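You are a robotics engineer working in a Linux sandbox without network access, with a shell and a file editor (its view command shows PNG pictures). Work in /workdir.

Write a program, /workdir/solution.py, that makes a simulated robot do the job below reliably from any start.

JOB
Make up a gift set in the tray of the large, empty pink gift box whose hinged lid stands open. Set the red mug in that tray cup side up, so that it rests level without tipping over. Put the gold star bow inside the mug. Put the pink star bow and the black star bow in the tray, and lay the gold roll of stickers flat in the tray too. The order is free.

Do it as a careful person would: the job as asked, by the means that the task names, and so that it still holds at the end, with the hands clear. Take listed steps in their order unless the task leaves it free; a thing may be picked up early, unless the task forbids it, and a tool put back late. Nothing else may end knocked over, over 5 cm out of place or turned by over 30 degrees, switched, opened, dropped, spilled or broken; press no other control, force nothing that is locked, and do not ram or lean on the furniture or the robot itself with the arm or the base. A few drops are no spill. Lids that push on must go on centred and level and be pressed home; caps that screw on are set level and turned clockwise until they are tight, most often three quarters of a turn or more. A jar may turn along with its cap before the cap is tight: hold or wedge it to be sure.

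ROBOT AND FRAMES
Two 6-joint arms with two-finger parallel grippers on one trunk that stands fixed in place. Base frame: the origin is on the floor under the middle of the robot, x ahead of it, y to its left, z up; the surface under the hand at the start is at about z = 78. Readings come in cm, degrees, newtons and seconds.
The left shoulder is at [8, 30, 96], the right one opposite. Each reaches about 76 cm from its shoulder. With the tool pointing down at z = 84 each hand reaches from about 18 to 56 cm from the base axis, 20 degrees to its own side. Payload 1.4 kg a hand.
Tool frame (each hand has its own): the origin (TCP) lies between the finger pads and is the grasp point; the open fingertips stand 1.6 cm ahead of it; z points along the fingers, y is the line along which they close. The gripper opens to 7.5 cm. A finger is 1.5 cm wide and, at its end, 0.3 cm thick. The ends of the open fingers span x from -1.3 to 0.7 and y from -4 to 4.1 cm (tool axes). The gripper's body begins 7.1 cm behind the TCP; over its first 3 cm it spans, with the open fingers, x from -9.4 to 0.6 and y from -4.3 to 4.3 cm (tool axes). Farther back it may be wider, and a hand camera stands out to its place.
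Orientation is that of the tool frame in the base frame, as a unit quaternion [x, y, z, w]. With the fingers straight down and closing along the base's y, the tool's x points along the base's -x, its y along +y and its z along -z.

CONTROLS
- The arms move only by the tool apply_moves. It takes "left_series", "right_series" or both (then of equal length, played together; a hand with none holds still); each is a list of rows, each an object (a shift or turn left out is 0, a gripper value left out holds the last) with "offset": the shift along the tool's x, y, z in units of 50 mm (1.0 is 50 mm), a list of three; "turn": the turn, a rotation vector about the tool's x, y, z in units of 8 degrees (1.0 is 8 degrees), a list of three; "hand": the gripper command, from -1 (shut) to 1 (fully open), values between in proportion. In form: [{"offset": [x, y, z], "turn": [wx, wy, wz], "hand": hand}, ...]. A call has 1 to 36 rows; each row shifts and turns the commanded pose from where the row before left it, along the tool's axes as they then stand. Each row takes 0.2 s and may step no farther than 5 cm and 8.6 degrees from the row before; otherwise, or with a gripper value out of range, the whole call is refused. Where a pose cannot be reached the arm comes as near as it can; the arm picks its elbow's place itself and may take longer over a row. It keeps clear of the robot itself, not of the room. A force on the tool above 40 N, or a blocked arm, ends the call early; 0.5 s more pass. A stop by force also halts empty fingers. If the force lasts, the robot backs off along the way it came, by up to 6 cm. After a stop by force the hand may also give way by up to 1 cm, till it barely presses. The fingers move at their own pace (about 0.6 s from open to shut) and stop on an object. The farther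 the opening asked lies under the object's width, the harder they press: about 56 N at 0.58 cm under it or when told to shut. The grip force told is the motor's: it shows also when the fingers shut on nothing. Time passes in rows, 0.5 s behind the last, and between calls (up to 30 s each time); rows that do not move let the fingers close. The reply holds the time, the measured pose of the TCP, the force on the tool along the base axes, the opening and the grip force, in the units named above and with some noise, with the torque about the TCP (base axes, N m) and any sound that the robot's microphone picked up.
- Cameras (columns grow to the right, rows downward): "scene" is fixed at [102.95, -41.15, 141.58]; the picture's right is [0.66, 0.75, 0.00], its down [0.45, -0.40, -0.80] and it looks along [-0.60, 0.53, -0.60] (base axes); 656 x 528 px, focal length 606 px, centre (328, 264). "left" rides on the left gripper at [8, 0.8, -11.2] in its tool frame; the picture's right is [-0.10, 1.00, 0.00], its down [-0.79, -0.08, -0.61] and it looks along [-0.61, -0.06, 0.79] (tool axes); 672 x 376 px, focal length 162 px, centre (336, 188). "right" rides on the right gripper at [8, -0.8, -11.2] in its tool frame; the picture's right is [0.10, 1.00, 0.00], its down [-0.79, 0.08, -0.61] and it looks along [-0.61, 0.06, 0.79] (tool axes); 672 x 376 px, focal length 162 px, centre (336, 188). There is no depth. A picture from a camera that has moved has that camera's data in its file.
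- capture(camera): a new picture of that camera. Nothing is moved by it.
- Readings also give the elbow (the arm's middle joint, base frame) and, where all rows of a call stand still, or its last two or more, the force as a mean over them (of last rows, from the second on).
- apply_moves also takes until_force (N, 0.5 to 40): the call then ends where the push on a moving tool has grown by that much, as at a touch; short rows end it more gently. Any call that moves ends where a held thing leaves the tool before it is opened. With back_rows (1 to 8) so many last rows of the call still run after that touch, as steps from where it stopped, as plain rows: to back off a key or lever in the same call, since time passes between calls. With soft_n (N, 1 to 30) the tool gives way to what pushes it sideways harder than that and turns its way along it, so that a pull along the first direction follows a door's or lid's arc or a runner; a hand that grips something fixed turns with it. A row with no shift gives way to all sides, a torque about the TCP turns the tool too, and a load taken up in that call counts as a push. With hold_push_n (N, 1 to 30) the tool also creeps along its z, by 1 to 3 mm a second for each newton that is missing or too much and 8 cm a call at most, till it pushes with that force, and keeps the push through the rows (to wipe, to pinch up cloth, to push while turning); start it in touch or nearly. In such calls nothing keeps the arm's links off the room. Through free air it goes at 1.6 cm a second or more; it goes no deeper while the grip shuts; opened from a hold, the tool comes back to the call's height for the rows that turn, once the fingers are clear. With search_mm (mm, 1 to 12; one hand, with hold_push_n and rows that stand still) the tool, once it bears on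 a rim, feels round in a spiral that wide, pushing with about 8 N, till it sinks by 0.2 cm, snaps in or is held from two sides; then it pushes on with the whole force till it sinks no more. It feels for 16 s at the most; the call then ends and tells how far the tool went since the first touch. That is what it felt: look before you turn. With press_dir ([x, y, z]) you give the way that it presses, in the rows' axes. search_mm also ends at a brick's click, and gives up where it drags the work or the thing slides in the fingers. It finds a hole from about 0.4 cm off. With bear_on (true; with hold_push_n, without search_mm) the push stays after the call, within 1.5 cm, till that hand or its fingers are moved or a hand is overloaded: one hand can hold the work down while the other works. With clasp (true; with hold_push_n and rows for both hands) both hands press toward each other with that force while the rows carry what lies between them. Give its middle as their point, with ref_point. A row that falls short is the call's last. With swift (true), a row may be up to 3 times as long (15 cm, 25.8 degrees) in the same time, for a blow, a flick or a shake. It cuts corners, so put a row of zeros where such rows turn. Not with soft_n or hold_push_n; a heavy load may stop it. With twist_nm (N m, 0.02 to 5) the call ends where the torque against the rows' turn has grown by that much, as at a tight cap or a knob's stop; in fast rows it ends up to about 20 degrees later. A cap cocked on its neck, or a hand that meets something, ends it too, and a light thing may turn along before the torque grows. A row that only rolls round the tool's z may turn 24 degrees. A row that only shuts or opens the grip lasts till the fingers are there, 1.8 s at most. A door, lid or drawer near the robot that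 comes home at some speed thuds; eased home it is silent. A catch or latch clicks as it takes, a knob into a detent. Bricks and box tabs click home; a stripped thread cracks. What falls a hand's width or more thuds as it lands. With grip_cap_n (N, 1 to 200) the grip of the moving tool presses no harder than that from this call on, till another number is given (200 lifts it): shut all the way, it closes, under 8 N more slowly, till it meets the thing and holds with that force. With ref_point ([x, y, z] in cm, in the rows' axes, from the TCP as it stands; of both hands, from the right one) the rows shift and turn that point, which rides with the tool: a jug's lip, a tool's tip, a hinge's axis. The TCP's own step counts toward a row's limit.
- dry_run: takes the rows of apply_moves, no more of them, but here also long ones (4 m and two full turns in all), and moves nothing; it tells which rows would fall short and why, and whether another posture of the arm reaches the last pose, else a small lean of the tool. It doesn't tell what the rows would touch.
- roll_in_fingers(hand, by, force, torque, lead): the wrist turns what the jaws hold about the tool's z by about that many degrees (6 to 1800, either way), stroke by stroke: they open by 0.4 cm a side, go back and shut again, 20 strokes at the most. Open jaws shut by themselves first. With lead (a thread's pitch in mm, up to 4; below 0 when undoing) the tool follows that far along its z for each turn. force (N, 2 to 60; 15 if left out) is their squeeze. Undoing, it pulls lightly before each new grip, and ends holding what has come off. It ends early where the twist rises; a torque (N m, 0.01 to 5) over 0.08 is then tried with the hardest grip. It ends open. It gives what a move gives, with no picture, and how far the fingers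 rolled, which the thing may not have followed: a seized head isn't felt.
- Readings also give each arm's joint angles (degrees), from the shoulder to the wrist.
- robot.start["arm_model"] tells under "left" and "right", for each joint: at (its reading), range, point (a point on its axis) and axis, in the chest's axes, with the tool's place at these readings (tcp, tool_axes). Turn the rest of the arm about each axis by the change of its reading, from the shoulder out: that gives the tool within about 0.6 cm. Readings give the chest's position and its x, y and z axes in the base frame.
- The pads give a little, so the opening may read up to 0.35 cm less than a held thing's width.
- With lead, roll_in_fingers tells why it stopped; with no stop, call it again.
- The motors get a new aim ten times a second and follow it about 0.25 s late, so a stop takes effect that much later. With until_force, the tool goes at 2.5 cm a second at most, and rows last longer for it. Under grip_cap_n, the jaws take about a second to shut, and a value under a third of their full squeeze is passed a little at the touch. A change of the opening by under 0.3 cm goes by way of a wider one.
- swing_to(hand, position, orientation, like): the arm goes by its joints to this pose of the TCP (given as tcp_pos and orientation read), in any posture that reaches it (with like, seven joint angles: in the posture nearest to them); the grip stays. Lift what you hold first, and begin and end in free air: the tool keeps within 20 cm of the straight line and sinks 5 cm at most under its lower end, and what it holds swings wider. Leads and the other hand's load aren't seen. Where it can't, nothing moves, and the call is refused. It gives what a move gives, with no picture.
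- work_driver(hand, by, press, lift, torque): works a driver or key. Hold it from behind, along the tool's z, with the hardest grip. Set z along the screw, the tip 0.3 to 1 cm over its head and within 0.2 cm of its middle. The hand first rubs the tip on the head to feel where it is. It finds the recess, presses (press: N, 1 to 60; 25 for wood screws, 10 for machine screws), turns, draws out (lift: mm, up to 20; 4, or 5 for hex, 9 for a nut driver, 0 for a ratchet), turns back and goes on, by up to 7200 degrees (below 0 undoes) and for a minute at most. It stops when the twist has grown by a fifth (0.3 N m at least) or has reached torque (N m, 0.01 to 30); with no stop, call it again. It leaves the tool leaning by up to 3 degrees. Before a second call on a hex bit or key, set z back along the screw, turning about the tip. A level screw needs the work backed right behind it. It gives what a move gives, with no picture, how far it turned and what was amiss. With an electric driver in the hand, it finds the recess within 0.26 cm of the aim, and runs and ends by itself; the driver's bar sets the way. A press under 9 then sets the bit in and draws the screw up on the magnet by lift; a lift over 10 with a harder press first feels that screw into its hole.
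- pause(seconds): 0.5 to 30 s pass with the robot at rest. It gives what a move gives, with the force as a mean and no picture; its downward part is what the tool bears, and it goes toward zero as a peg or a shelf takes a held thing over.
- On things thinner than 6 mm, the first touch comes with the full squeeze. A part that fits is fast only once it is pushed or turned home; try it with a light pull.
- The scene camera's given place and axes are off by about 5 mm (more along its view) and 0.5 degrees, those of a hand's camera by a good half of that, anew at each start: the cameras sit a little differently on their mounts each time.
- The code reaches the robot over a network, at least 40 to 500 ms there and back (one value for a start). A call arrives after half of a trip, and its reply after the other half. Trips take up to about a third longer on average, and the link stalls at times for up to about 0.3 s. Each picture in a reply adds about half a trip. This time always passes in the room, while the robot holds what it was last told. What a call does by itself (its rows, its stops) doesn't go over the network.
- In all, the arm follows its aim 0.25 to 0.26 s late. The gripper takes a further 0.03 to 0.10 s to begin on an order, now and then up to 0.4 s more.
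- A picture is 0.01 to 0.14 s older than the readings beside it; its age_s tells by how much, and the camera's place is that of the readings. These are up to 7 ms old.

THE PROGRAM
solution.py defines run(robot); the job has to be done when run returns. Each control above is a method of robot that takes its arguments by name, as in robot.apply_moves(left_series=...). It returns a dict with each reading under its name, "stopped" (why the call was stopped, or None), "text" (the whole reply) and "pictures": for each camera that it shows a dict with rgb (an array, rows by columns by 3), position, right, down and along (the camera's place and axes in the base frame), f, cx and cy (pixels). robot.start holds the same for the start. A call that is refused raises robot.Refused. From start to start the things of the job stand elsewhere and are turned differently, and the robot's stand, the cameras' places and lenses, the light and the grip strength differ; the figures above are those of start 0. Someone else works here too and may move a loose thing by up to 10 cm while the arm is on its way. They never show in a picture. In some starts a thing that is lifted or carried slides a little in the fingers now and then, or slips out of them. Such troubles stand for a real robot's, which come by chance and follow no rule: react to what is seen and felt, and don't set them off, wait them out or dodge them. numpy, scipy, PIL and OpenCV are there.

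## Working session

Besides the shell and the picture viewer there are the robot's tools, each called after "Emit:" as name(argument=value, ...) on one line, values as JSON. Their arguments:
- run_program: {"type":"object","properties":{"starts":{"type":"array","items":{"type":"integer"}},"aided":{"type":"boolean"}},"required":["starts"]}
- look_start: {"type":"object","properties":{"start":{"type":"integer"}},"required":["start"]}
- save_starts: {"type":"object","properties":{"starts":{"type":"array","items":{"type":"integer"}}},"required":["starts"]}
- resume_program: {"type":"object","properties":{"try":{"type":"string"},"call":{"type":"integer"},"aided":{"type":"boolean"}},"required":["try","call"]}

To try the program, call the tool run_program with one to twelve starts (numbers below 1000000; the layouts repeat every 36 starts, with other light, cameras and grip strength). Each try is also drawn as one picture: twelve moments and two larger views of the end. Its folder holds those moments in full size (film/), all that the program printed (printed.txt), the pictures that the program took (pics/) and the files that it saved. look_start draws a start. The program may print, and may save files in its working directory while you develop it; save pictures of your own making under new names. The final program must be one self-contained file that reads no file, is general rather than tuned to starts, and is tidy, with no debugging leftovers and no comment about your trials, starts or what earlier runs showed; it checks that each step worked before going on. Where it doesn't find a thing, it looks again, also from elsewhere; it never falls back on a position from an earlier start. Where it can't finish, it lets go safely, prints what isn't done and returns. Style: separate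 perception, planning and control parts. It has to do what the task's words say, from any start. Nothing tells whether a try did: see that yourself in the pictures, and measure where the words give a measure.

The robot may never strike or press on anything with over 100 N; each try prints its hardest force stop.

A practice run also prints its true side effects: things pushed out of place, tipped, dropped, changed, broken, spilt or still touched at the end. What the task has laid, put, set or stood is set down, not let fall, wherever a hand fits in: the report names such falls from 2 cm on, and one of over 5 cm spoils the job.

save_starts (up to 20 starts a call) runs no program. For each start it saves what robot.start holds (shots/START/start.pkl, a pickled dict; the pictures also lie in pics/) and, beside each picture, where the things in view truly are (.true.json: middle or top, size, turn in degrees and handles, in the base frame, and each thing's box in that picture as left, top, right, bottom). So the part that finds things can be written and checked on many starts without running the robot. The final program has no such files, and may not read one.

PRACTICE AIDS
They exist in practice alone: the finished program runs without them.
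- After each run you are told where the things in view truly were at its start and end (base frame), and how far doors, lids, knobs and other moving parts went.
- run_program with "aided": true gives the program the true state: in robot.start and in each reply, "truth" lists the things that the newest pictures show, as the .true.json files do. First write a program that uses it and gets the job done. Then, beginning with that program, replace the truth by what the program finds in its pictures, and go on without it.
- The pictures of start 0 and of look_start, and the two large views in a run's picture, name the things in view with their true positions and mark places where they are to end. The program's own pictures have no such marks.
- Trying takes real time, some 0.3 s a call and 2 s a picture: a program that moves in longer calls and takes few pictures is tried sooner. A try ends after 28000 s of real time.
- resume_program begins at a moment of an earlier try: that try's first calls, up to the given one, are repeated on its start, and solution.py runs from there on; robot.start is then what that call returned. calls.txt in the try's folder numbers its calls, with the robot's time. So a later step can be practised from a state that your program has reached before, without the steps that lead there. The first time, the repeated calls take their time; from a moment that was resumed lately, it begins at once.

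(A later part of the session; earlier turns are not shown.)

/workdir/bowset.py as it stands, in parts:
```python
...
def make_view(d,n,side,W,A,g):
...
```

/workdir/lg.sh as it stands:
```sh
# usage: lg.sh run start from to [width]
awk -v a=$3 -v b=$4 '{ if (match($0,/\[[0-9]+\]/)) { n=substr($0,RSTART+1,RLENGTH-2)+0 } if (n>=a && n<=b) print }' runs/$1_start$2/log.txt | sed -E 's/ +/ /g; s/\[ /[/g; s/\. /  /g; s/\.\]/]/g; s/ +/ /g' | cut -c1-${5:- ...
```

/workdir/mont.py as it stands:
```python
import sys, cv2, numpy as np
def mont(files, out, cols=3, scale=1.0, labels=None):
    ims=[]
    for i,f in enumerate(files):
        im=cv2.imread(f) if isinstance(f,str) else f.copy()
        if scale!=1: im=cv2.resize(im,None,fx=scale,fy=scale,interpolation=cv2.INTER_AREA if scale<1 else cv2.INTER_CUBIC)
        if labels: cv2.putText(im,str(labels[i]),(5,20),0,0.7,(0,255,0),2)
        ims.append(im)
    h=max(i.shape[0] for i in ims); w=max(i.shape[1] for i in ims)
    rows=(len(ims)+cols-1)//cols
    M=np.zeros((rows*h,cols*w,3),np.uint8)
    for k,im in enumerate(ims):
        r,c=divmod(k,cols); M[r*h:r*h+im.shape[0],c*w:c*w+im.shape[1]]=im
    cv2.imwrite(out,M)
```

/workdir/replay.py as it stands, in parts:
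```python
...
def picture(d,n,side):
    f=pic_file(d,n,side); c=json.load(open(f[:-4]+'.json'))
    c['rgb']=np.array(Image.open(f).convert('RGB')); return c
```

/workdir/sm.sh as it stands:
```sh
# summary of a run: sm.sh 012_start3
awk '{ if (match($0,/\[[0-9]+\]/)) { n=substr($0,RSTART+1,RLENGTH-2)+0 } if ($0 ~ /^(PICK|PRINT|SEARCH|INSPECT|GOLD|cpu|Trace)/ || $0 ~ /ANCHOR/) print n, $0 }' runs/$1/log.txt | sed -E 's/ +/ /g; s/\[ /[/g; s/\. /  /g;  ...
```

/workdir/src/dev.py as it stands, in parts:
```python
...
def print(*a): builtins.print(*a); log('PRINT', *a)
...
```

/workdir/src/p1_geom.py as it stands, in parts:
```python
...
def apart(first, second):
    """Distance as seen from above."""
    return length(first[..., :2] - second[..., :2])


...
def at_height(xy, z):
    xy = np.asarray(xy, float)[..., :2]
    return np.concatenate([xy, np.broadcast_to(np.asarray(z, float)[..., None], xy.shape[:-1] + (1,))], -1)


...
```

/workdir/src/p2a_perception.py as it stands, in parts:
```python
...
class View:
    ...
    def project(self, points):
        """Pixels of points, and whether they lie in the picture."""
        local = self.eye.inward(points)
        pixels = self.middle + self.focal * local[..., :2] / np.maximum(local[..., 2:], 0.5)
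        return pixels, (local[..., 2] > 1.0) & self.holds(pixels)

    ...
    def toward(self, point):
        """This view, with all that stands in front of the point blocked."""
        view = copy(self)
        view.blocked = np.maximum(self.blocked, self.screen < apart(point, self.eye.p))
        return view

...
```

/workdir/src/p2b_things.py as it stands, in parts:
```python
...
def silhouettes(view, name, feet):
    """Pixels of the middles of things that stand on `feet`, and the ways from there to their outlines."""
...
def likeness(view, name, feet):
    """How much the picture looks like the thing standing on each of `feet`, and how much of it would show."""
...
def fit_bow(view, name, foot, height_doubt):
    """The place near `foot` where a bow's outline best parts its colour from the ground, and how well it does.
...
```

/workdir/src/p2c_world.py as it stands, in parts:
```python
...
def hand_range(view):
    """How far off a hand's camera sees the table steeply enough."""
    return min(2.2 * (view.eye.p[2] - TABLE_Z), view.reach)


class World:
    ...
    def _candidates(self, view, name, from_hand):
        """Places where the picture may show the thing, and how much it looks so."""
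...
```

```bash
cd /workdir && cat replay.py; cat ov.py; cat bowset.py | head -60; ./sm.sh 040_start472 | uniq -f1 | head -60
```

```text
import pickle, sys, numpy as np, json, glob
from load import load
from PIL import Image
S=load(9); np.set_printoptions(suppress=True,linewidth=200,precision=2)
def states(run):
    d=glob.glob(f'runs/{run}*')[0]
    return d, pickle.load(open(d+'/states.pkl','rb'))
def build(blob):
    s=pickle.loads(blob); W=S.World(); P=lambda d: S.Pose(d['p'],d['R'])
    W.box=s['box'] and P(s['box']); W.things={k:P(v) for k,v in s['things'].items()}; W.handle=s['handle']; W.held=s['held']; W.bow_let_go=s['bow_let_go']; W.bow_seen_in_mug=s['bow_seen']
    if s.get('clutter') is not None: W.clutter=s['clutter'].astype(np.float32)/255
    else: W.clutter[:]=0
    A={}
    for side,a in s['arms'].items():
        arm=S.Arm.__new__(S.Arm); arm.side=side; arm.read=P(a['read']); arm.command=arm.read; arm.opening=a['opening']; arm.told_mount=P(a['told'])
        arm.calibration=S.Calibration(side,P(a['mount']),a['twist'],a['shift'],a['known']); arm.mount_fitted=a['fitted']; A[side]=arm
    grip=s['grip'] and P(s['grip'])
    return W,A,grip
def at(run,n,after=True):
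    d,st=states(run)
    for e in st:
        if e[0]==n: return d,e,build(e[3] if after else e[2])
def pic_file(d,n,side):
    st=pickle.load(open(d+'/states.pkl','rb'))
    if n==0: return f'{d}/pics/000_{side}.png'
    k=[e[0] for e in st if e[0]>0].index(n)
    return [f for f in sorted(glob.glob(f'{d}/pics/*.png'),key=lambda f:int(f.split('/')[-1].split('_')[0])) if '/000_' not in f][k]
def picture(d,n,side):
    f=pic_file(d,n,side); c=json.load(open(f[:-4]+'.json'))
    c['rgb']=np.array(Image.open(f).convert('RGB')); return c
# ov.py run n[,n...] : hand picture with the believed things drawn in
from replay import *
import cv2
from mont import mont
run=sys.argv[1]; fs=[]
for n in map(int,sys.argv[2].split(',')):
    d,e,(W,A,g)=at(run,n); side=e[1]; pic=picture(d,n,side); k=2
    v=S.View(pic)
    if side!='scene': v.eye=A[side].pose@A[side].calibration.mount
    im=cv2.resize(pic['rgb'],None,fx=k,fy=k,interpolation=cv2.INTER_CUBIC)
    def dots(P,c):
        px,ok=v.project(P)
        for p in px[ok]: cv2.circle(im,tuple(np.rint((p+.5)*k-.5).astype(int).tolist()),1,c,-1)
    T=dict(W.things)
    if g and side!='scene' and W.held: T[W.held]=A[side].pose@g
    for name,p in T.items():
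        K=S.KINDS[name]
        for z in (0,K.height): dots(p.outward(S.at_height(K.radius*S.RIM[::2],z)),(0,255,0))
    if W.box is not None: dots(W.box.outward(S.BOX_EDGES[::2]),(0,128,255))
    if len(sys.argv)>3:
        x0,y0,x1,y1=map(int,sys.argv[3].split(',')); im=im[y0*k:y1*k,x0*k:x1*k]
    Image.fromarray(im).save(f'v/o{n}.png'); fs.append(f'v/o{n}.png')
mont(fs,'v/a.png',2,1.0 if len(sys.argv)>3 else 0.6)
# cache of labelled views
from crop import *
import os,re
def items(run):
    d,st=states(run); B=None; last={}
    ok={int(m[0]) for m in re.findall(r'LOOK \[(\d+)\] (left|right) True',open(d+'/log.txt').read())}
    for n,side,b,a,T in st:
        if not T: continue
        W,A,g=build(a)
        bx=[t for t in T if t['name']=='large magnetic gift box']
        if bx: B=S.Pose(S.at_height(np.array(bx[0]['centre']),78.),S.turn(2,bx[0]['yaw']+90))
        if (n==0 and side!='scene') or B is None or W.box is None: continue
        X=W.box@B.inverse()
        bows=[X.outward(np.array(t['centre'])) for t in T if t['name']=='star bow']
        lab={}
        for name in S.BOWS:
            if name==W.held or (name==S.GOLD_BOW and W.bow_let_go is not None): lab[name]='none'
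            elif name in W.things:
                c=[p for p in bows if S.apart(p,W.things[name].p)<4.5 and p[2]<80.5]
                if c: last[name]=min(c,key=lambda p:S.apart(p,W.things[name].p))
                if name in last and S.apart(last[name],W.things[name].p)<4.5: lab[name]=last[name]
        yield d,n,side,W,A,g,lab,n in ok
def make_view(d,n,side,W,A,g):
    pic=picture(d,n,side); v=S.View(pic)
    if side=='scene':
        for s,a in A.items(): v.block_arm(s,a.pose,a.opening)
    else:
        arm=A[side]; v.eye=arm.pose@arm.calibration.mount; v.block_gripper(arm.pose,arm.opening,2)
        if g is not None and W.held: v.paint(v.blocked,(arm.pose@g).outward(S.body_points(W.held)),6)
    v.screen_slabs(W.slabs())
    for foot,radius,top in S.POSTS: v.screen_body(np.vstack([S.at_height(foot+radius*S.RIM[::9],z) for z in (83.,top)]))
    return v
6 PICK gold star bow right [29 45 0] rim 0 -> red mug [66.49 -21.72 88 ] cost 1.0
14 PRINT Setback: the gold star bow is not where it was
16 SEARCH ['gold star bow'] set()
28 GOLD False 1.9
30 PICK gold star bow right [32 45 0] rim 0 -> red mug [66.49 -21.72 88 ] cost 2.6
37 PRINT Setback: the gold star bow is not where it was
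39 PICK gold roll of stickers right [-14 10 0] rim 0 -> tray [41.33 -58.19 78.3 ] cost 0.6
68 PICK pink star bow right [24 30 0] rim 0 -> tray [55.94 -47.65 78.3 ] cost 0.3
99 PICK black star bow right [28 20 0] rim 0 -> tray [50.71 -54.58 78.3 ] cost 0.1
131 PICK red mug right [8 40 -0] rim -1 -> tray [49.52 -65.9 78.3 ] cost 0.5
171 SEARCH ['gold star bow'] set()
182 GOLD False 2.3
224 SEARCH ['gold star bow'] set()
235 GOLD False 0.2
277 SEARCH ['gold star bow'] set()
288 GOLD False 0.0
330 SEARCH ['gold star bow'] set()
341 GOLD False 0.3
384 PRINT Not done: gold star bow
384 cpu 126.806951169
```

```bash
cd /workdir && cat src/p2a_perception.py
```

```text
# ======================================================================================
# Perception
# ======================================================================================

WORK_AREA = (np.arange(10.0, 95.0), np.arange(-80.0, 75.0))
FAR = 500.0
CUBE = grid((-1, 1), (-1, 1), (-1, 1))
BALL = np.vstack([CUBE / np.sqrt(3), np.eye(3), -np.eye(3)]) * 1.1


def blur(image, sigma):
    return cv2.GaussianBlur(image, (0, 0), sigma)


def corner_strength(image):
    """The slope in the direction where there is least of it: high in crumpled ribbon, low along edges."""
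    across, down = cv2.Sobel(image, -1, 1, 0) / 8, cv2.Sobel(image, -1, 0, 1) / 8
    a, b, c = (blur(product, 2.0) for product in (across * across, across * down, down * down))
    return np.sqrt(np.maximum((a + c) / 2 - np.hypot((a - c) / 2, b), 0.0))


def camera_pose(picture):
    axes = np.column_stack([picture["right"], picture["down"], picture["along"]])
    return Pose(np.array(picture["position"], float), Rotation.from_matrix(axes).as_matrix())


class View:
    """A picture, balanced on the table's colour, and the camera that took it."""

    def __init__(self, picture):
        self.eye = camera_pose(picture)
        self.focal = float(picture["f"])
        self.middle = np.array([picture["cx"], picture["cy"]], float) - 0.5
        rgb = blur(np.asarray(picture["rgb"], np.float32), 0.6) + 4.0
        self.size = np.array(rgb.shape[1::-1])
        self.blocked = np.zeros(rgb.shape[:2], np.float32)     # by the robot's hands and arms
        self.screen = np.full(rgb.shape[:2], FAR, np.float32)  # level distance to the first known body
        self.height_doubt = 0.8                                # how far off the camera's height may be
        self.reach = 48.0                                      # within which a hand's camera places things well

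        red, green, blue = np.moveaxis(np.float32(rgb / self._table_colour(rgb)), -1, 0)
        self.light = green
        self.redness, self.yellowness = np.log(red / green), np.log(green / blue)
        self.ruffled = ramp(corner_strength(np.log(green)), 0.02, 0.05)
        lit = ramp(red, 0.12, 0.2)
        scarlet = ramp(self.redness - 0.5 * np.abs(self.yellowness), 0.22, 0.4) * lit
        golden = ramp(self.yellowness, 0.12, 0.28) * ramp(self.redness - self.yellowness, 0.1, -0.03) * lit
        rose = ramp(self.redness, 0.04, 0.11) * ramp(self.redness - self.yellowness, 0.0, 0.04) * (1 - scarlet) * lit
        dim = ramp(blur(red, 2.0), 0.45, 0.3)
        self.ground = ramp(red, 0.3, 0.42) * ramp(self.yellowness, 0.4, 0.25)
        # How much each pixel looks like a part of each thing.
        self.member = {
            MUG: scarlet * ramp(self.yellowness, -0.02, 0.05),
            ROLL: golden,
            GOLD_BOW: blur(golden, 0.8) * self.ruffled,
            PINK_BOW: blur(rose, 0.8) * (1 - dim) * self.ruffled,
            BLACK_BOW: ramp(np.maximum(red, green), 0.6, 0.4) * ramp(blur(red, 2.5), 0.6, 0.45)
            * (1 - blur(np.maximum(golden, scarlet), 1.5)) * self.ruffled,
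        }
        vivid = cv2.dilate(np.maximum(ramp(self.redness, 0.4, 0.6), ramp(self.yellowness, 0.25, 0.5)), np.ones((3, 3)))
        self.rosy = np.clip(self.redness, -0.05, 0.3) * ramp(red, 0.3, 0.45) * (1 - vivid)
        # Maps that are linear in the colour, so that a step in them lies on the true edge.
        shade = blur(red, 3.0) + 0.1
        burnt = ramp(rgb[..., 0], 244.0, 256.0)   # in a bright picture the box loses its colour
        pink = np.clip(red - green - 0.5 * np.maximum(green - blue - 0.15, 0), -0.05, 0.35)
        self.tone = {
            MUG: (red - 1.4 * green) / shade,
            ROLL: (green - 1.3 * blue) / shade,
            BOX: (np.maximum(pink, 0.22 * burnt - 0.05)
                  * (1 - cv2.dilate(ramp(self.redness, 0.45, 0.65) * lit, np.ones((5, 5))))),
        }

    def _table_colour(self, rgb):
        pixels, seen = self.project(at_height(grid(*WORK_AREA), TABLE_Z))
        colours = rgb[tuple(np.rint(pixels[seen]).astype(int).T[::-1])] if seen.sum() > 50 else rgb.reshape(-1, 3)
        cast = np.log(colours[:, 0] / colours[:, 1])
        plain = colours.max(1) < 1.3 * colours.min(1)
        plain &= colours[:, 1] > 0.55 * np.percentile(colours[:, 1], 90)
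        if plain.sum() < 20:
            return np.median(colours, 0)
        return np.median(colours[plain & (cast <= np.percentile(cast[plain], 50))], 0)

    def project(self, points):
        """Pixels of points, and whether they lie in the picture."""
        local = self.eye.inward(points)
        pixels = self.middle + self.focal * local[..., :2] / np.maximum(local[..., 2:], 0.5)
        return pixels, (local[..., 2] > 1.0) & self.holds(pixels)

    def holds(self, pixels):
        return ((pixels >= 1) & (pixels <= self.size - 2)).all(-1)

    def rays(self, pixels):
        return at_height((pixels - self.middle) / self.focal, 1.0) @ self.eye.R.T

    @staticmethod
    def sample(image, pixels):
        flat = np.asarray(pixels, np.float32).reshape(-1, 2)
        padded = np.resize(flat, (len(flat) // 1024 + 1, 1024, 2))
        values = cv2.remap(image, padded, None, cv2.INTER_LINEAR, borderMode=cv2.BORDER_REPLICATE)
        return values.ravel()[:len(flat)].reshape(np.shape(pixels)[:-1])

    def clear(self, pixels):
        return self.holds(pixels) & (self.sample(self.blocked, pixels) < 0.2)

    def paint(self, mask, corners, grow=0):
        """Marks the picture of a convex body in a mask."""
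        if self.eye.inward(corners)[:, 2].min() > 0.7:
            hull = cv2.convexHull(np.rint(self.project(corners)[0]).astype(np.int32))
            cv2.fillConvexPoly(mask, hull, 1.0)
            if grow:
                cv2.polylines(mask, [hull], True, 1.0, 2 * grow)

    def block_gripper(self, tool, opening, grow):
        for sign in (1, -1):
            corners = finger_corners(opening, sign)
            for k in range(len(corners) - 1):
                self.paint(self.blocked, tool.outward(corners[k:k + 2].reshape(-1, 3)), grow)
        self.paint(self.blocked, tool.outward(grid(*GRIPPER_BODY.T)), grow)
        self.paint(self.blocked, tool.outward(grid((-7.3, -1.5), (-2.9, 2.9), (-15, -9))), grow)

    def screen_slabs(self, slabs):
        rays = self.rays(grid(*(np.arange(0.5, size, 2) for size in self.size[::-1]))[:, ::-1])
        depth = np.minimum(np.min([slab_depth(self.eye.p, rays, frame, half) for frame, half in slabs], 0), FAR)
        distance = np.where(self.eye.p[2] + depth * rays[:, 2] > TABLE_Z, depth * length(rays[:, :2]), FAR)
        distance = cv2.resize(np.float32(distance).reshape(self.size[::-1] // 2), tuple(self.size),
                              interpolation=cv2.INTER_NEAREST)
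        self.screen = np.minimum(self.screen, cv2.erode(distance, np.ones((5, 5))))

    def screen_body(self, corners):
        mask = np.zeros_like(self.screen)
        self.paint(mask, corners, 2)
        self.screen = np.minimum(self.screen, np.where(mask > 0, np.float32(apart(corners, self.eye.p).min()), FAR))

    def toward(self, point):
        """This view, with all that stands in front of the point blocked."""
        view = copy(self)
        view.blocked = np.maximum(self.blocked, self.screen < apart(point, self.eye.p))
        return view

    def block_arm(self, side, tool, opening):
        self.block_gripper(tool, opening, 6)
        shoulder, elbow, pitch, wrist = arm_points(side, inverse_kinematics(side, tool)[0])
        hand = gripper_spheres(opening)
        spheres = np.vstack([chain(shoulder, elbow, 5.0, 3), chain(elbow, pitch, 5.0, 3), chain(pitch, wrist, 7.0, 3),
                             np.column_stack([tool.outward(hand[:, :3]), hand[:, 3] + 0.1 * length(hand[:, :3])])])
        for sphere in spheres:
            self.paint(self.blocked, sphere[:3] + sphere[3] * BALL)


# ---- Fitting outlines ----------------------------------------------------------------

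@dataclass
class Fit:
    """A rigid motion that lays a model on its picture."""
    pivot: np.ndarray
    motion: np.ndarray   # rotation vector about the pivot, then shift
    share: float = 0.0   # of the outline that met an edge
    count: int = 0

    def transform(self):
        rotation = from_vector(self.motion[:3])
        return Pose(self.pivot + self.motion[3:] - rotation @ self.pivot, rotation)

    def apply(self, points):
        return moved(points, self.pivot, self.motion)

    def place(self, pose):
        return self.transform() @ pose


def moved(points, pivot, motion):
    return Pose(pivot + motion[..., 3:], from_vector(motion[..., :3])).outward(points - pivot)


def search_outline(view, tone, points, normals, pivot, sigma, step):
    """The motion, of about the size `sigma`, that puts the outline on steps in `tone`."""
    random = np.random.default_rng(0)
    kept = np.zeros((1, 6))
    keep = np.unique(np.linspace(0, len(points) - 1, 120).astype(int))
    points, normals = points[keep], normals[keep]
    for scatter, reach in ((1.0, 7.0), (0.4, 5.0), (0.2, 3.0), (0.08, 2.0)):
        soft = blur(tone, reach / 3)
        motions = kept[random.integers(len(kept), size=1200)] + scatter * sigma * random.normal(size=(1200, 6))
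        motions = np.vstack([kept, motions])
        pixels, seen = view.project(moved(points, pivot, motions))
        rise = view.sample(soft, pixels - reach * normals) - view.sample(soft, pixels + reach * normals)
        score = (np.clip(rise / step, -0.5, 1.0) * (seen & view.clear(pixels))).mean(1)
        score -= 0.004 * ((motions / sigma) ** 2).sum(1)
        kept = motions[np.argsort(-score)[:12]]
    return kept[0]


def find_edges(view, tone, pixels, normals, reach, step):
    """For each outline pixel, how far along its normal the tone falls, and whether it does."""
    offsets = np.arange(-reach - 2, reach + 2.1, 0.5)
    line = pixels[:, None] + offsets[:, None] * normals[:, None]
    profile = view.sample(tone, line)
    fall = -gaussian_filter1d(profile, 1.6, axis=1, order=1, mode="nearest")
    best = 4 + np.argmax((fall * (1 - 0.4 * (offsets / reach) ** 2))[:, 4:-4], 1)
    rows = np.arange(len(pixels))
    before, peak, after = (fall[rows, best + k] for k in (-1, 0, 1))
    shift = np.clip(0.5 * (before - after) / np.minimum(before - 2 * peak + after, -1e-9), -1, 1)
    height = profile[rows, best - 4] - profile[rows, best + 4]
    free = view.clear(line[rows, best - 3]) & view.clear(line[rows, best + 3])
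    return offsets[best] + 0.5 * shift, free & (height > 0.4 * step)


def fit_outline(view, tone, outline, pivot, sigma, step, search=True):
    """Lays a model's outline on the edges in `tone`, which is higher inside by about `step`.

    `outline(motion)` gives points of the unmoved model that bound the moved model's picture,
    and the outward normals there in the picture. `sigma` tells how large the motion may be.
    """
    sigma = np.asarray(sigma, float)
    fit = Fit(np.asarray(pivot, float), np.zeros(6))
    for reach in ((0, 5, 3, 2.5) if search else (5, 3, 2.5)):
        points, normals = outline(fit.motion)
        pixels, seen = view.project(fit.apply(points))
        seen &= view.clear(pixels)
        if seen.sum() < 10:
            return Fit(fit.pivot, np.zeros(6))
        points, normals, pixels = points[seen], normals[seen], pixels[seen]
        if reach == 0:
            fit.motion = search_outline(view, tone, points, normals, fit.pivot, sigma, step)
            continue
        offsets, found = find_edges(view, tone, pixels, normals, reach, step)
        goal = (pixels * normals).sum(1) + offsets
        noise = max(1.0, np.sqrt(found.sum() / 40))
        for tolerance in (reach, reach / 2, 1.0, 0.8):
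            probes = fit.motion + np.vstack([np.zeros(6), 0.01 * np.eye(6)])
            across = (view.project(moved(points, fit.pivot, probes))[0] * normals).sum(-1)
            slope, miss = (across[1:] - across[0]).T / 0.01, goal - across[0]
            weight = found / (1 + (miss / tolerance) ** 2) ** 2 / (0.5 * noise) ** 2
            normal = slope.T @ (weight[:, None] * slope) + np.diag(sigma ** -2.0)
            fit.motion = fit.motion + np.linalg.solve(normal, slope.T @ (weight * miss) - fit.motion / sigma ** 2)
        met = found & (np.abs(miss) < 1.3)
        fit.share, fit.count = met.mean(), int(met.sum())
    return fit


def edge_normals(view, points, tangents):
    """Pixels of points on edges, and unit normals to those edges in the picture."""
    pixels = view.project(points)[0]
    along = view.project(points + 0.05 * tangents)[0] - pixels
    return pixels, along[:, ::-1] * [1, -1] / np.maximum(length(along), 1e-9)[:, None]


# ---- The box -------------------------------------------------------------------------

def slab_edges():
    points, tangents = [], []
    for frame, half in BOX_SLABS:
        for axis in range(3):
            if half[axis] > 1:
                ticks = [(-h, h) for h in half]
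                ticks[axis] = np.arange(-half[axis] + 0.5, half[axis], 0.8)
                edge = frame.outward(grid(*ticks))
                points.append(edge)
                tangents.append(np.broadcast_to(frame.R[:, axis], edge.shape))
    return np.vstack(points), np.vstack(tangents)


BOX_EDGES, BOX_TANGENTS = slab_edges()


def box_depth(box, origin, rays):
    """How many ray lengths away each ray meets the box's walls or lid (infinite if it does not)."""
    return np.min([slab_depth(origin, rays, box @ frame, half) for frame, half in BOX_SLABS], 0)


def fit_box(view, box, pivot, sigma):
    """Lays the pink walls and lid on the picture."""
    edges = BOX_EDGES.copy()
    within = (np.abs(edges[:, :2]) < BOX_HALF - BOX_WALL / 2).all(1)
    edges[within, 2] = np.maximum(edges[within, 2], TRAY_LINING)
    edges = box.outward(edges)

    def outline(motion):
        there = Pose(moved(box.p, pivot, motion), from_vector(motion[:3]) @ box.R)
        pixels, normals = edge_normals(view, there.outward(BOX_EDGES), BOX_TANGENTS @ there.R.T)
        probes = pixels + np.array([-2.5, -0.05, 0.05, 2.5])[:, None, None] * normals
        covered = np.isfinite(box_depth(there, view.eye.p, view.rays(probes))).T
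        forward, backward = (covered == [1, 1, 0, 0]).all(1), (covered == [0, 0, 1, 1]).all(1)
        keep = forward | backward
        return edges[keep], np.where(forward[:, None], normals, -normals)[keep]

    return fit_outline(view, view.tone[BOX], outline, pivot, sigma, 0.08)


def settle_box(view, box):
    """The box's pose after fitting it on the table, and the fit."""
    fit = fit_box(view, box, box.p, (0.4, 0.4, 2.0, 1.5, 1.5, 0.5))
    middle = fit.apply(box.p)
    middle = view.eye.p + (middle - view.eye.p) * (view.eye.p[2] - TABLE_Z) / (view.eye.p[2] - middle[2])
    return Pose(middle, turn(2, bearing(box.R[:, 0]) + fit.motion[2])), fit


def find_box(view):
    """Looks all over the table for the open tray's four walls."""
    xs, ys = (np.arange(axis[0], axis[-1] + 20, 0.5) for axis in WORK_AREA)
    spots = grid(xs, ys).reshape(len(xs), len(ys), 2)
    evidence = np.zeros(spots.shape[:2], np.float32)
    for wall_z, beyond_z in ((BOX_HEIGHT - 1.5, BOX_HEIGHT + 1.5), (1.5, -1.5)):
        wall, seen = view.project(at_height(spots, TABLE_Z + wall_z))
        beyond = view.project(at_height(spots, TABLE_Z + beyond_z))[0]
        rise = view.sample(view.rosy, wall) - view.sample(view.rosy, beyond)
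        evidence += np.clip(rise / 0.08, -1, 1) * (seen & view.clear(wall) & view.clear(beyond))
    peaks = []
    for yaw in np.arange(0.0, 180.0, 3.0):
        stencil = np.zeros((95, 95), np.float32)
        corners = at_height(BOX_HALF * np.array([[1, 1], [1, -1], [-1, -1], [-1, 1]]), 0) @ turn(2, yaw).T
        cv2.polylines(stencil, [np.rint(47 + 2 * corners[:, 1::-1]).astype(np.int32)], True, 1.0)
        score = cv2.filter2D(evidence, -1, stencil / stencil.sum(), borderType=cv2.BORDER_CONSTANT)
        peaks.append((score.max(), yaw, spots.reshape(-1, 2)[score.argmax()]))
    best, best_merit = None, 0.0
    for _, yaw, spot in sorted(peaks, key=lambda peak: -peak[0])[:2]:
        for flip in (0.0, 180.0):
            box, fit = settle_box(view, Pose(at_height(spot, TABLE_Z), turn(2, yaw + flip)))
            merit = fit.share + 0.1 * box.R[:, 0] @ heading(bearing(box.p))   # the lid is likelier on the far side
            if fit.share > 0.45 and fit.count > 60 and merit > best_merit:
                best, best_merit = box, merit
    return best
```

```bash
cd /workdir && ./lg.sh 040 472 0 40 220; python3 ov.py 040_start472 11,14,34,37
```

```text
LOOK [0] scene None | red mu[66.5 -21.7] gold r[27.5 -44.6] gold s[64.7 2.5] black [39 -14.7] pink s[58.7 -26.9] h4
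 truth mug[66.7 -21.7 82.7] star[64.6 3.1 78.9] star[58.5 -26.5 78.9] star[38.2 -14.1 78.9] seal[27.3 -44.5 79.5]
LOOK [0] left False twist [0 0 0] shift [0 0 0] | red mu[66.5 -21.7] gold r[27.5 -44.6] gold s[64.7 2.5] black [39 -14.7] pink s[58.7 -26.9] h4
 truth mug[66.7 -21.7 82.7] star[64.6 3.1 78.9] star[58.5 -26.5 78.9] star[38.2 -14.1 78.9] seal[27.3 -44.5 79.5]
LOOK [0] right True twist [3.8 0.8 3.5] shift [0.62 -0.04 0.01] | red mu[66.5 -21.7] gold r[27.5 -44.6] gold s[64.7 2.5] black [38.2 -14.6] pink s[58.3 -26.5] h4
 truth mug[66.7 -21.7 82.7] star[64.6 3.1 78.9] star[58.5 -26.5 78.9] star[38.2 -14.1 78.9] seal[27.3 -44.5 79.5]
 [1] t6.3 r rows 9 at [31.53 -55.43 96.85] [-44 19 -0] lag [0.08 0.02 -0.15] [0 0.8 -0.7 0.7 0.4 0.6] F [4 -3 2] w 7.49 g 0.2 
 [3] t9.8 l rows 9 at [40.49 6.16 96.82] [-34 34 -0] lag [0.09 0.25 -0.18] [0.3 0.4 -0.3 0.5 0 0.2] F [2 1 -1] w 7.5 g 0.1 
LOOK [5] left True twist [3 1.5 2.7] shift [0.35 0.78 -0.46] | red mu[66.5 -21.7] gold r[27.5 -44.6] gold s[64.7 2.5] black [38.3 -14.3] pink s[58.3 -26.5] h4
 truth mug[66.7 -21.7 82.7] star[64.6 3.1 78.9] star[58.5 -26.5 78.9] star[38.2 -14.1 78.9] seal[27.3 -44.5 79.5]
 [6] t15.5 l rows 14 at [31.44 55.35 96.98] [45 20 0] lag [-0.02 -0.1 -0.02] [-0.2 -0.5 0.6 -0.5 0.2 -0.1] F [-0 -0 0] w 7.5 g 0.0 
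PICK gold star bow right [29 45 0] rim 0 -> red mug [66.49 -21.72 88 ] cost 1.0
 [8] t17.1 r rows 1 at [31.51 -55.4 96.83] [-44 19 -0] lag [0.06 0.05 -0.17] [0 0.7 -0.6 0.6 0.4 0.6] F [3 -1 1] w 7.49 g 0.0 
 [9] t22.5 r rows 22 at [62.25 0.74 92.15] [29 46 -0] lag [0.12 -0.32 0.65] [-0.3 -1.2 1.2 -0.9 0.1 -0.1] F [-7 -5 0] w 7.49 g 0.1 
LOOK [11] right False twist [3.8 0.8 3.5] shift [0.62 -0.04 0.01] | red mu[66.5 -21.7] gold r[27.5 -44.6] gold s[65.4 5.1] black [38.3 -14.3] pink s[58.3 -26.5] h4
 truth mug[66.7 -21.7 82.7] star[64.6 3.1 78.9] star[58.5 -26.5 78.9] star[38.2 -14.1 78.9] seal[27.3 -44.5 79.5]
 [12] t24.9 r rows 2 at [62.17 2.99 92.17] [29 46 -0] lag [0.16 -0.12 0.67] [-0.2 -1 1 -1 0.3 0.4] F [-1 -1 -0] w 7.49 g 0.1 
 [13] t26.3 r rows 4 at [65.18 4.95 84.56] [29 47 -0] lag [0.37 0.14 1.19] [-0.1 -1.6 1.6 -1.8 0 0.2] F [-11 -7 0] w 7.49 g 0.0 
LOOK [14] right False twist [3.8 0.8 3.5] shift [0.62 -0.04 0.01] | red mu[66.5 -21.7] gold r[27.5 -44.6] black [38.3 -14.3] pink s[58.3 -26.5] h4
 truth mug[66.7 -21.7 82.7] star[64.6 3.1 78.9]<tool [5.4 -1.2 3 ]> star[58.5 -26.5 78.9] star[38.2 -14.1 78.9] seal[27.3 -44.5 79.5]
PRINT Setback: the gold star bow is not where it was
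RECOVER ['gold star bow'] set()
 [15] t28.5 r rows 5 at [63.51 3.68 93.5 ] [29 46 -0] lag [-1.81 -1.28 -0.5 ] [-0.2 -8.1 15.8 -7.2 0.1 -0 ] F [0 -1 -3] w 7.49 g 0.1 
LOOK [16] scene None | red mu[66.5 -21.7] gold r[27.5 -44.6] black [38.3 -14.3] pink s[58.3 -26.5] h3
 truth mug[66.7 -21.7 82.7] star[64.6 3.1 78.9] star[58.5 -26.5 78.9] star[38.2 -14.1 78.9] seal[27.3 -44.5 79.5]
SEARCH ['gold star bow'] set()
 [17] t36.5 r rows 30 at [31.58 -55.39 96.8 ] [-45 20 -1] lag [0.13 0.06 -0.2 ] [0.4 -0.1 0.6 -0.8 -0.5 -0.1] F [-1 2 -1] w 7.49 g 0.1 
LOOK [19] scene None | red mu[66.5 -21.7] gold r[27.5 -44.6] black [38.3 -14.3] pink s[58.3 -26.5] h3
 truth mug[66.7 -21.7 82.7] star[64.6 3.1 78.9] star[58.5 -26.5 78.9] star[38.2 -14.1 78.9] seal[27.3 -44.5 79.5]
 [20] t40.7 l rows 6 at [12.48 65.51 96.88] [80 20 -0] lag [0.23 0.06 -0.12] [-0.4 0.3 -0.1 -0.2 0.2 0.1] F [0 1 -1] w 7.5 g 0.1 
 [22] t43.6 r rows 6 at [12.29 -65.53 96.88] [-80 20 -0] lag [0.04 -0.08 -0.12] [0.2 0.3 -0.1 -0.1 -0.2 -0 ] F [0 -0 1] w 7.49 g 0.1 
LOOK [24] scene None | red mu[66.5 -21.7] gold r[27.5 -44.6] black [38.3 -14.3] pink s[58.3 -26.5] h3
 truth mug[66.7 -21.7 82.7] star[64.6 3.1 78.9] star[58.5 -26.5 78.9] star[38.2 -14.1 78.9] seal[27.3 -44.5 79.5]
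LOOK_INTO_MUG ['gold star bow'] set()
 [25] t47.8 l rows 6 at [31.31 55.33 96.99] [46 20 -0] lag [-0.15 -0.12 -0.01] [0.1 -0.4 0.5 -0.1 -0 0.3] F [-2 -1 -1] w 7.5 g 0.1 
 [27] t56.8 r rows 36 at [55.27 -37.04 95.25] [68 5 -19] lag [-8.43 -23.85 3.25] [-22.5 -18.8 21 3 -5.2 -27.2] F [-10 0 -3] w 7.49 g 0.1 
 [28] t59.8 r rows 12 at [63.78 -13.54 92.59] [117 -0 -25] lag [0.08 -0.35 0.59] [-0.3 -0.3 -0.7 0.8 -0.1 -0.2] F [3 0 2] w 7.49 g 0.1 
GOLD False 1.9
LOOK [30] right False twist [3.8 0.8 3.5] shift [0.62 -0.04 0.01] | red mu[66.5 -21.7] gold r[27.5 -44.6] black [37.4 -13.6] pink s[58.6 -25.9] gold s[64.4 6.5] h3
 truth mug[66.7 -21.7 82.7] star[64.6 3.1 78.9] star[58.5 -26.5 78.9] star[38.2 -14.1 78.9] seal[27.3 -44.5 79.5]
PICK gold star bow right [32 45 0] rim 0 -> red mug [66.49 -21.72 88 ] cost 2.6
 [31] t62.2 r rows 1 at [63.77 -13.45 92.51] [117 -0 -25] lag [0.07 -0.26 0.51] [-0.2 -0.3 -0.6 0.6 -0.1 -0.1] F [2 1 2] w 7.49 g 0.1 
 [32] t66.3 r rows 16 at [60.49 3.87 91.9 ] [32 45 -0] lag [-0.19 -0.31 0.4 ] [-0.2 -0.8 0.4 0.8 0.1 0.1] F [-10 -7 -1] w 7.49 g 0.1 
LOOK [34] right False twist [3.8 0.8 3.5] shift [0.62 -0.04 0.01] | red mu[66.5 -21.7] gold r[27.5 -44.6] black [37.4 -13.6] pink s[58.6 -25.9] gold s[65.3 5.4] h3
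 truth mug[66.7 -21.7 82.7] star[64.6 3.1 78.9] star[58.5 -26.5 78.9] star[38.2 -14.1 78.9] seal[27.3 -44.5 79.5]
 [35] t68.5 r rows 1 at [61.84 3.6 92.13] [32 46 -0] lag [-0.16 0.21 0.63] [0.2 -1 0.9 -0.5 0.2 -0.2] F [-15 -8 -3] w 7.49 g 0.1 
 [36] t69.9 r rows 4 at [64.81 5.36 84.74] [32 46 -0] lag [0.04 0.31 1.19] [0.2 -2.5 3.2 -2.3 -0.2 -0.3] F [-13 -8 -1] w 7.49 g 0.0 
LOOK [37] right False twist [3.8 0.8 3.5] shift [0.62 -0.04 0.01] | red mu[66.5 -21.7] gold r[27.5 -44.6] black [37.4 -13.6] pink s[58.6 -25.9] h3
 truth mug[66.7 -21.7 82.7] star[64.6 3.1 78.9]<tool [5.5 -1.7 3.2]> star[58.5 -26.5 78.9] star[38.2 -14.1 78.9] seal[27.3 -44.5 79.5]
PRINT Setback: the gold star bow is not where it was
RECOVER ['gold star bow'] set()
 [38] t72.0 r rows 5 at [63.04 4.37 93.62] [32 46 -0] lag [-1.92 -0.99 -0.38] [0.1 -8.3 16.3 -7.8 0.2 0.1] F [-10 -6 -2] w 7.49 g 0.1 
LOOK [39] scene None | red mu[66.5 -21.7] gold r[27.5 -44.6] black [37.4 -13.6] pink s[58.6 -25.9] h3
 truth mug[66.7 -21.7 82.7] star[64.6 3.1 78.9] star[58.5 -26.5 78.9] star[38.2 -14.1 78.9] seal[27.3 -44.5 79.5]
PICK gold roll of stickers right [-14 10 0] rim 0 -> tray [41.33 -58.19 78.3 ] cost 0.6
 [40] t85.1 r rows 1 at [63.08 4.39 93.8 ] [32 47 -0] lag [-1.88 -0.97 -0.2 ] [0.1 -8 15.3 -7.3 0.2 0.1] F [-6 -4 -2] w 7.49 g 0.1 
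```

View /workdir/v/a.png

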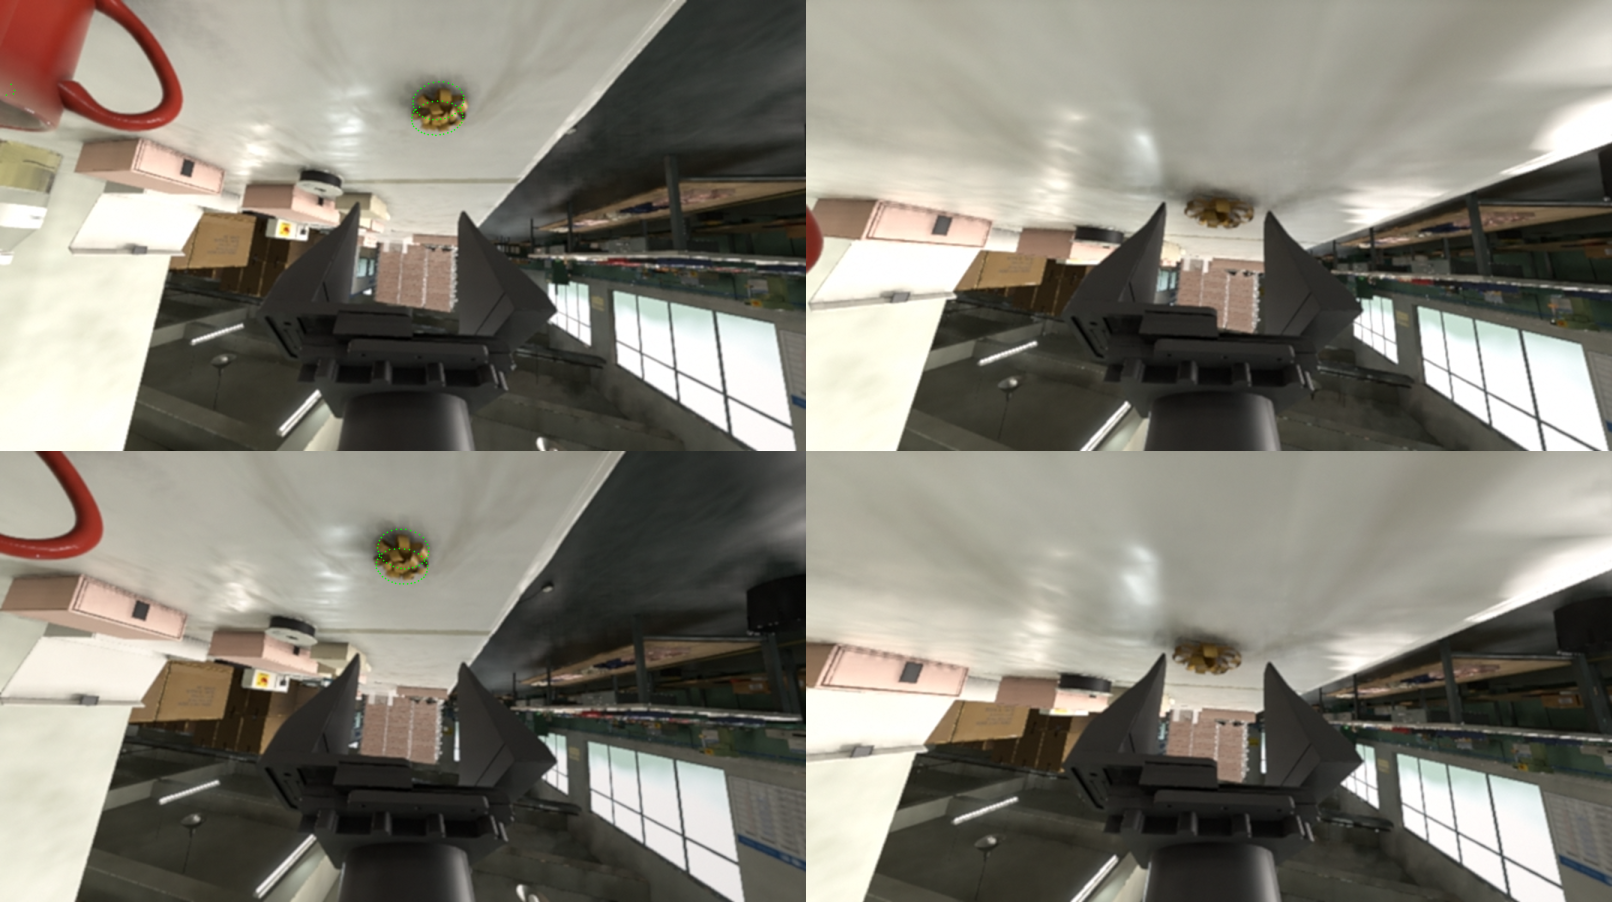

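```bash
cd /workdir && cat > t_472.py <<'E'
from bowset import *
import cv2
run='040_start472'
ims=[]
for n in (11,14,34,37):
    d,e,(W,A,g)=at(run,n,False); side=e[1]
    v=make_view(d,n,side,W,A,g)
    name=S.GOLD_BOW
    print(n,'eye',v.eye.p,'known',W.things[name].p,'range',S.hand_range(v),'apart',S.apart(W.things[name].p,v.eye.p))
    foot=W.things[name].p
    vv=v.toward(foot)
    f=S.at_height(foot,np.clip(foot[2],78-2,78+2))
    print('  fit',S.fit_bow(vv,name,f,0.8))
    feet,score=W._candidates(v,name,True)
    if len(feet):
        for i in np.argsort(-score)[:4]: print('  cand',feet[i],score[i], S.fit_bow(vv,name,feet[i],0.8))
    print('  like',S.likeness(v,name,foot[None]))
    px=v.project(foot+S.UP)[0].astype(int)
    pic=picture(d,n,side)['rgb']
    x0,y0=px[0]-70,px[1]-45
    k=4
    def crop(im):
        im=cv2.resize(im[y0:y0+90,x0:x0+140],None,fx=k,fy=k,interpolation=cv2.INTER_NEAREST).copy()
        m,w=S.silhouettes(v,name,foot[None])
        for p in (m+w)[0]: cv2.circle(im,(int((p[0]-x0+.5)*k),int((p[1]-y0+.5)*k)),2,(0,255,0),-1)
        return im
    gray=lambda a: np.repeat(np.uint8(255*np.clip(a,0,1))[...,None],3,2)
    ims.append(np.hstack([crop(pic),crop(gray(v.member[name])),crop(gray(v.ground*(1-.5*v.blocked)))]))
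Image.fromarray(np.vstack(ims)).save('v/a.png')
E
python3 t_472.py; grep -n "KINDS = " -A12 src/p0_head.py src/p1_geom.py | head -40; grep -n "def hover" -B2 -A14 src/p3_planning.py
```

```text
11 eye [51.09 -6.68 93.77] known [64.74  2.51 78.  ] range 34.686649636222924 apart 16.45367546189541
  fit (array([65.36,  5.11, 78.62]), np.float64(0.3349898374742932))
  cand [66.  6. 78.] 0.9364942368965701 (array([64.65,  4.82, 79.25]), np.float64(0.36546550541081363))
  cand [65.  6. 78.] 0.8076490712938486 (array([64.64,  4.82, 79.25]), np.float64(0.36908156904219475))
  cand [66.  5. 78.] 0.7926171014982241 (array([64.64,  4.82, 79.26]), np.float64(0.3676555063230572))
  cand [67.  6. 78.] 0.7903571530348725 (array([64.65,  4.82, 79.25]), np.float64(0.36658851376355245))
  like (array([0.01]), array([1.]))
14 eye [54.04 -2.69 86.02] known [65.37  5.11 78.61] range 17.649359076302705 apart 13.760497248962993
  fit (array([65.49,  5.2 , 78.54]), np.float64(0.0))
  like (array([0.]), array([1.]))
34 eye [49.98 -4.17 93.91] known [64.41  6.54 76.96] range 35.005895110452215 apart 17.96901220923571
  fit (array([65.09,  5.25, 78.74]), np.float64(0.3557491919577674))
  cand [66.  6. 78.] 0.9201620883325261 (array([64.68,  4.99, 79.13]), np.float64(0.3556353945836977))
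  cand [66.  5. 78.] 0.889970139997011 (array([64.68,  4.99, 79.13]), np.float64(0.3555390221860122))
  cand [65.  5. 78.] 0.8020861435819555 (array([64.67,  4.98, 79.14]), np.float64(0.3525987889669422))
  cand [67.  6. 78.] 0.7537030994340226 (array([64.68,  4.99, 79.12]), np.float64(0.3544425090464453))
  like (array([0.16]), array([1.]))
37 eye [54.06 -2.82 86.26] known [65.31  5.39 78.79] range 18.182698568235317 apart 13.922024307394464
  fit (array([65.44,  5.51, 78.63]), np.float64(0.0))
  like (array([0.]), array([1.]))
src/p0_head.py:38:KINDS = {
src/p0_head.py-39-    MUG: Kind(3.9, 9.5, 78.0),
src/p0_head.py-40-    ROLL: Kind(3.2, 3.0, 72.0),
src/p0_head.py-41-    GOLD_BOW: Kind(2.55, 1.9, 71.0),
src/p0_head.py-42-    BLACK_BOW: Kind(2.55, 1.9, 71.0),
src/p0_head.py-43-    PINK_BOW: Kind(2.55, 1.9, 71.0),
src/p0_head.py-44-}
src/p0_head.py-45-MUG_WALL = 0.4
src/p0_head.py-46-# Middle line of the mug's handle: distance from the mug's axis, height over its foot.
src/p0_head.py-47-HANDLE = np.array([[4.5, 7.9], [5.6, 7.8], [6.6, 7.1], [7.2, 5.8], [7.0, 4.5], [6.3, 3.4], [5.3, 2.7], [4.4, 2.4]])
160-
161-
162:def hover(name, pose):
163-    """Straight over a grasp, with the fingertips just clear of the thing's top."""
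164-    return pose.shifted(UP * (KINDS[name].height - tip_height(name, pose.R) + 1.3))
165-
166-
167-def above(world, calibration, name, poses, feet):
168-    """Where the tool comes down from: high enough to look, and to lift a thing over the tray's wall.
169-
170-    Near the end of the arm's reach, that is a little closer to the shoulder for small things.
171-    """
172-    rise = np.where(world.in_tray(feet) & (feet[..., 2] < TABLE_Z + 2), BOX_HEIGHT + 1.8, 3.0)
173-    tops = Pose(at_height(poses.p, np.maximum(poses.p[..., 2] + rise, TRAVEL_Z)), poses.R)
174-    if name == MUG:
175-        return tops
176-    joints, spare = inverse_kinematics(calibration.side, calibration.read(tops))
```

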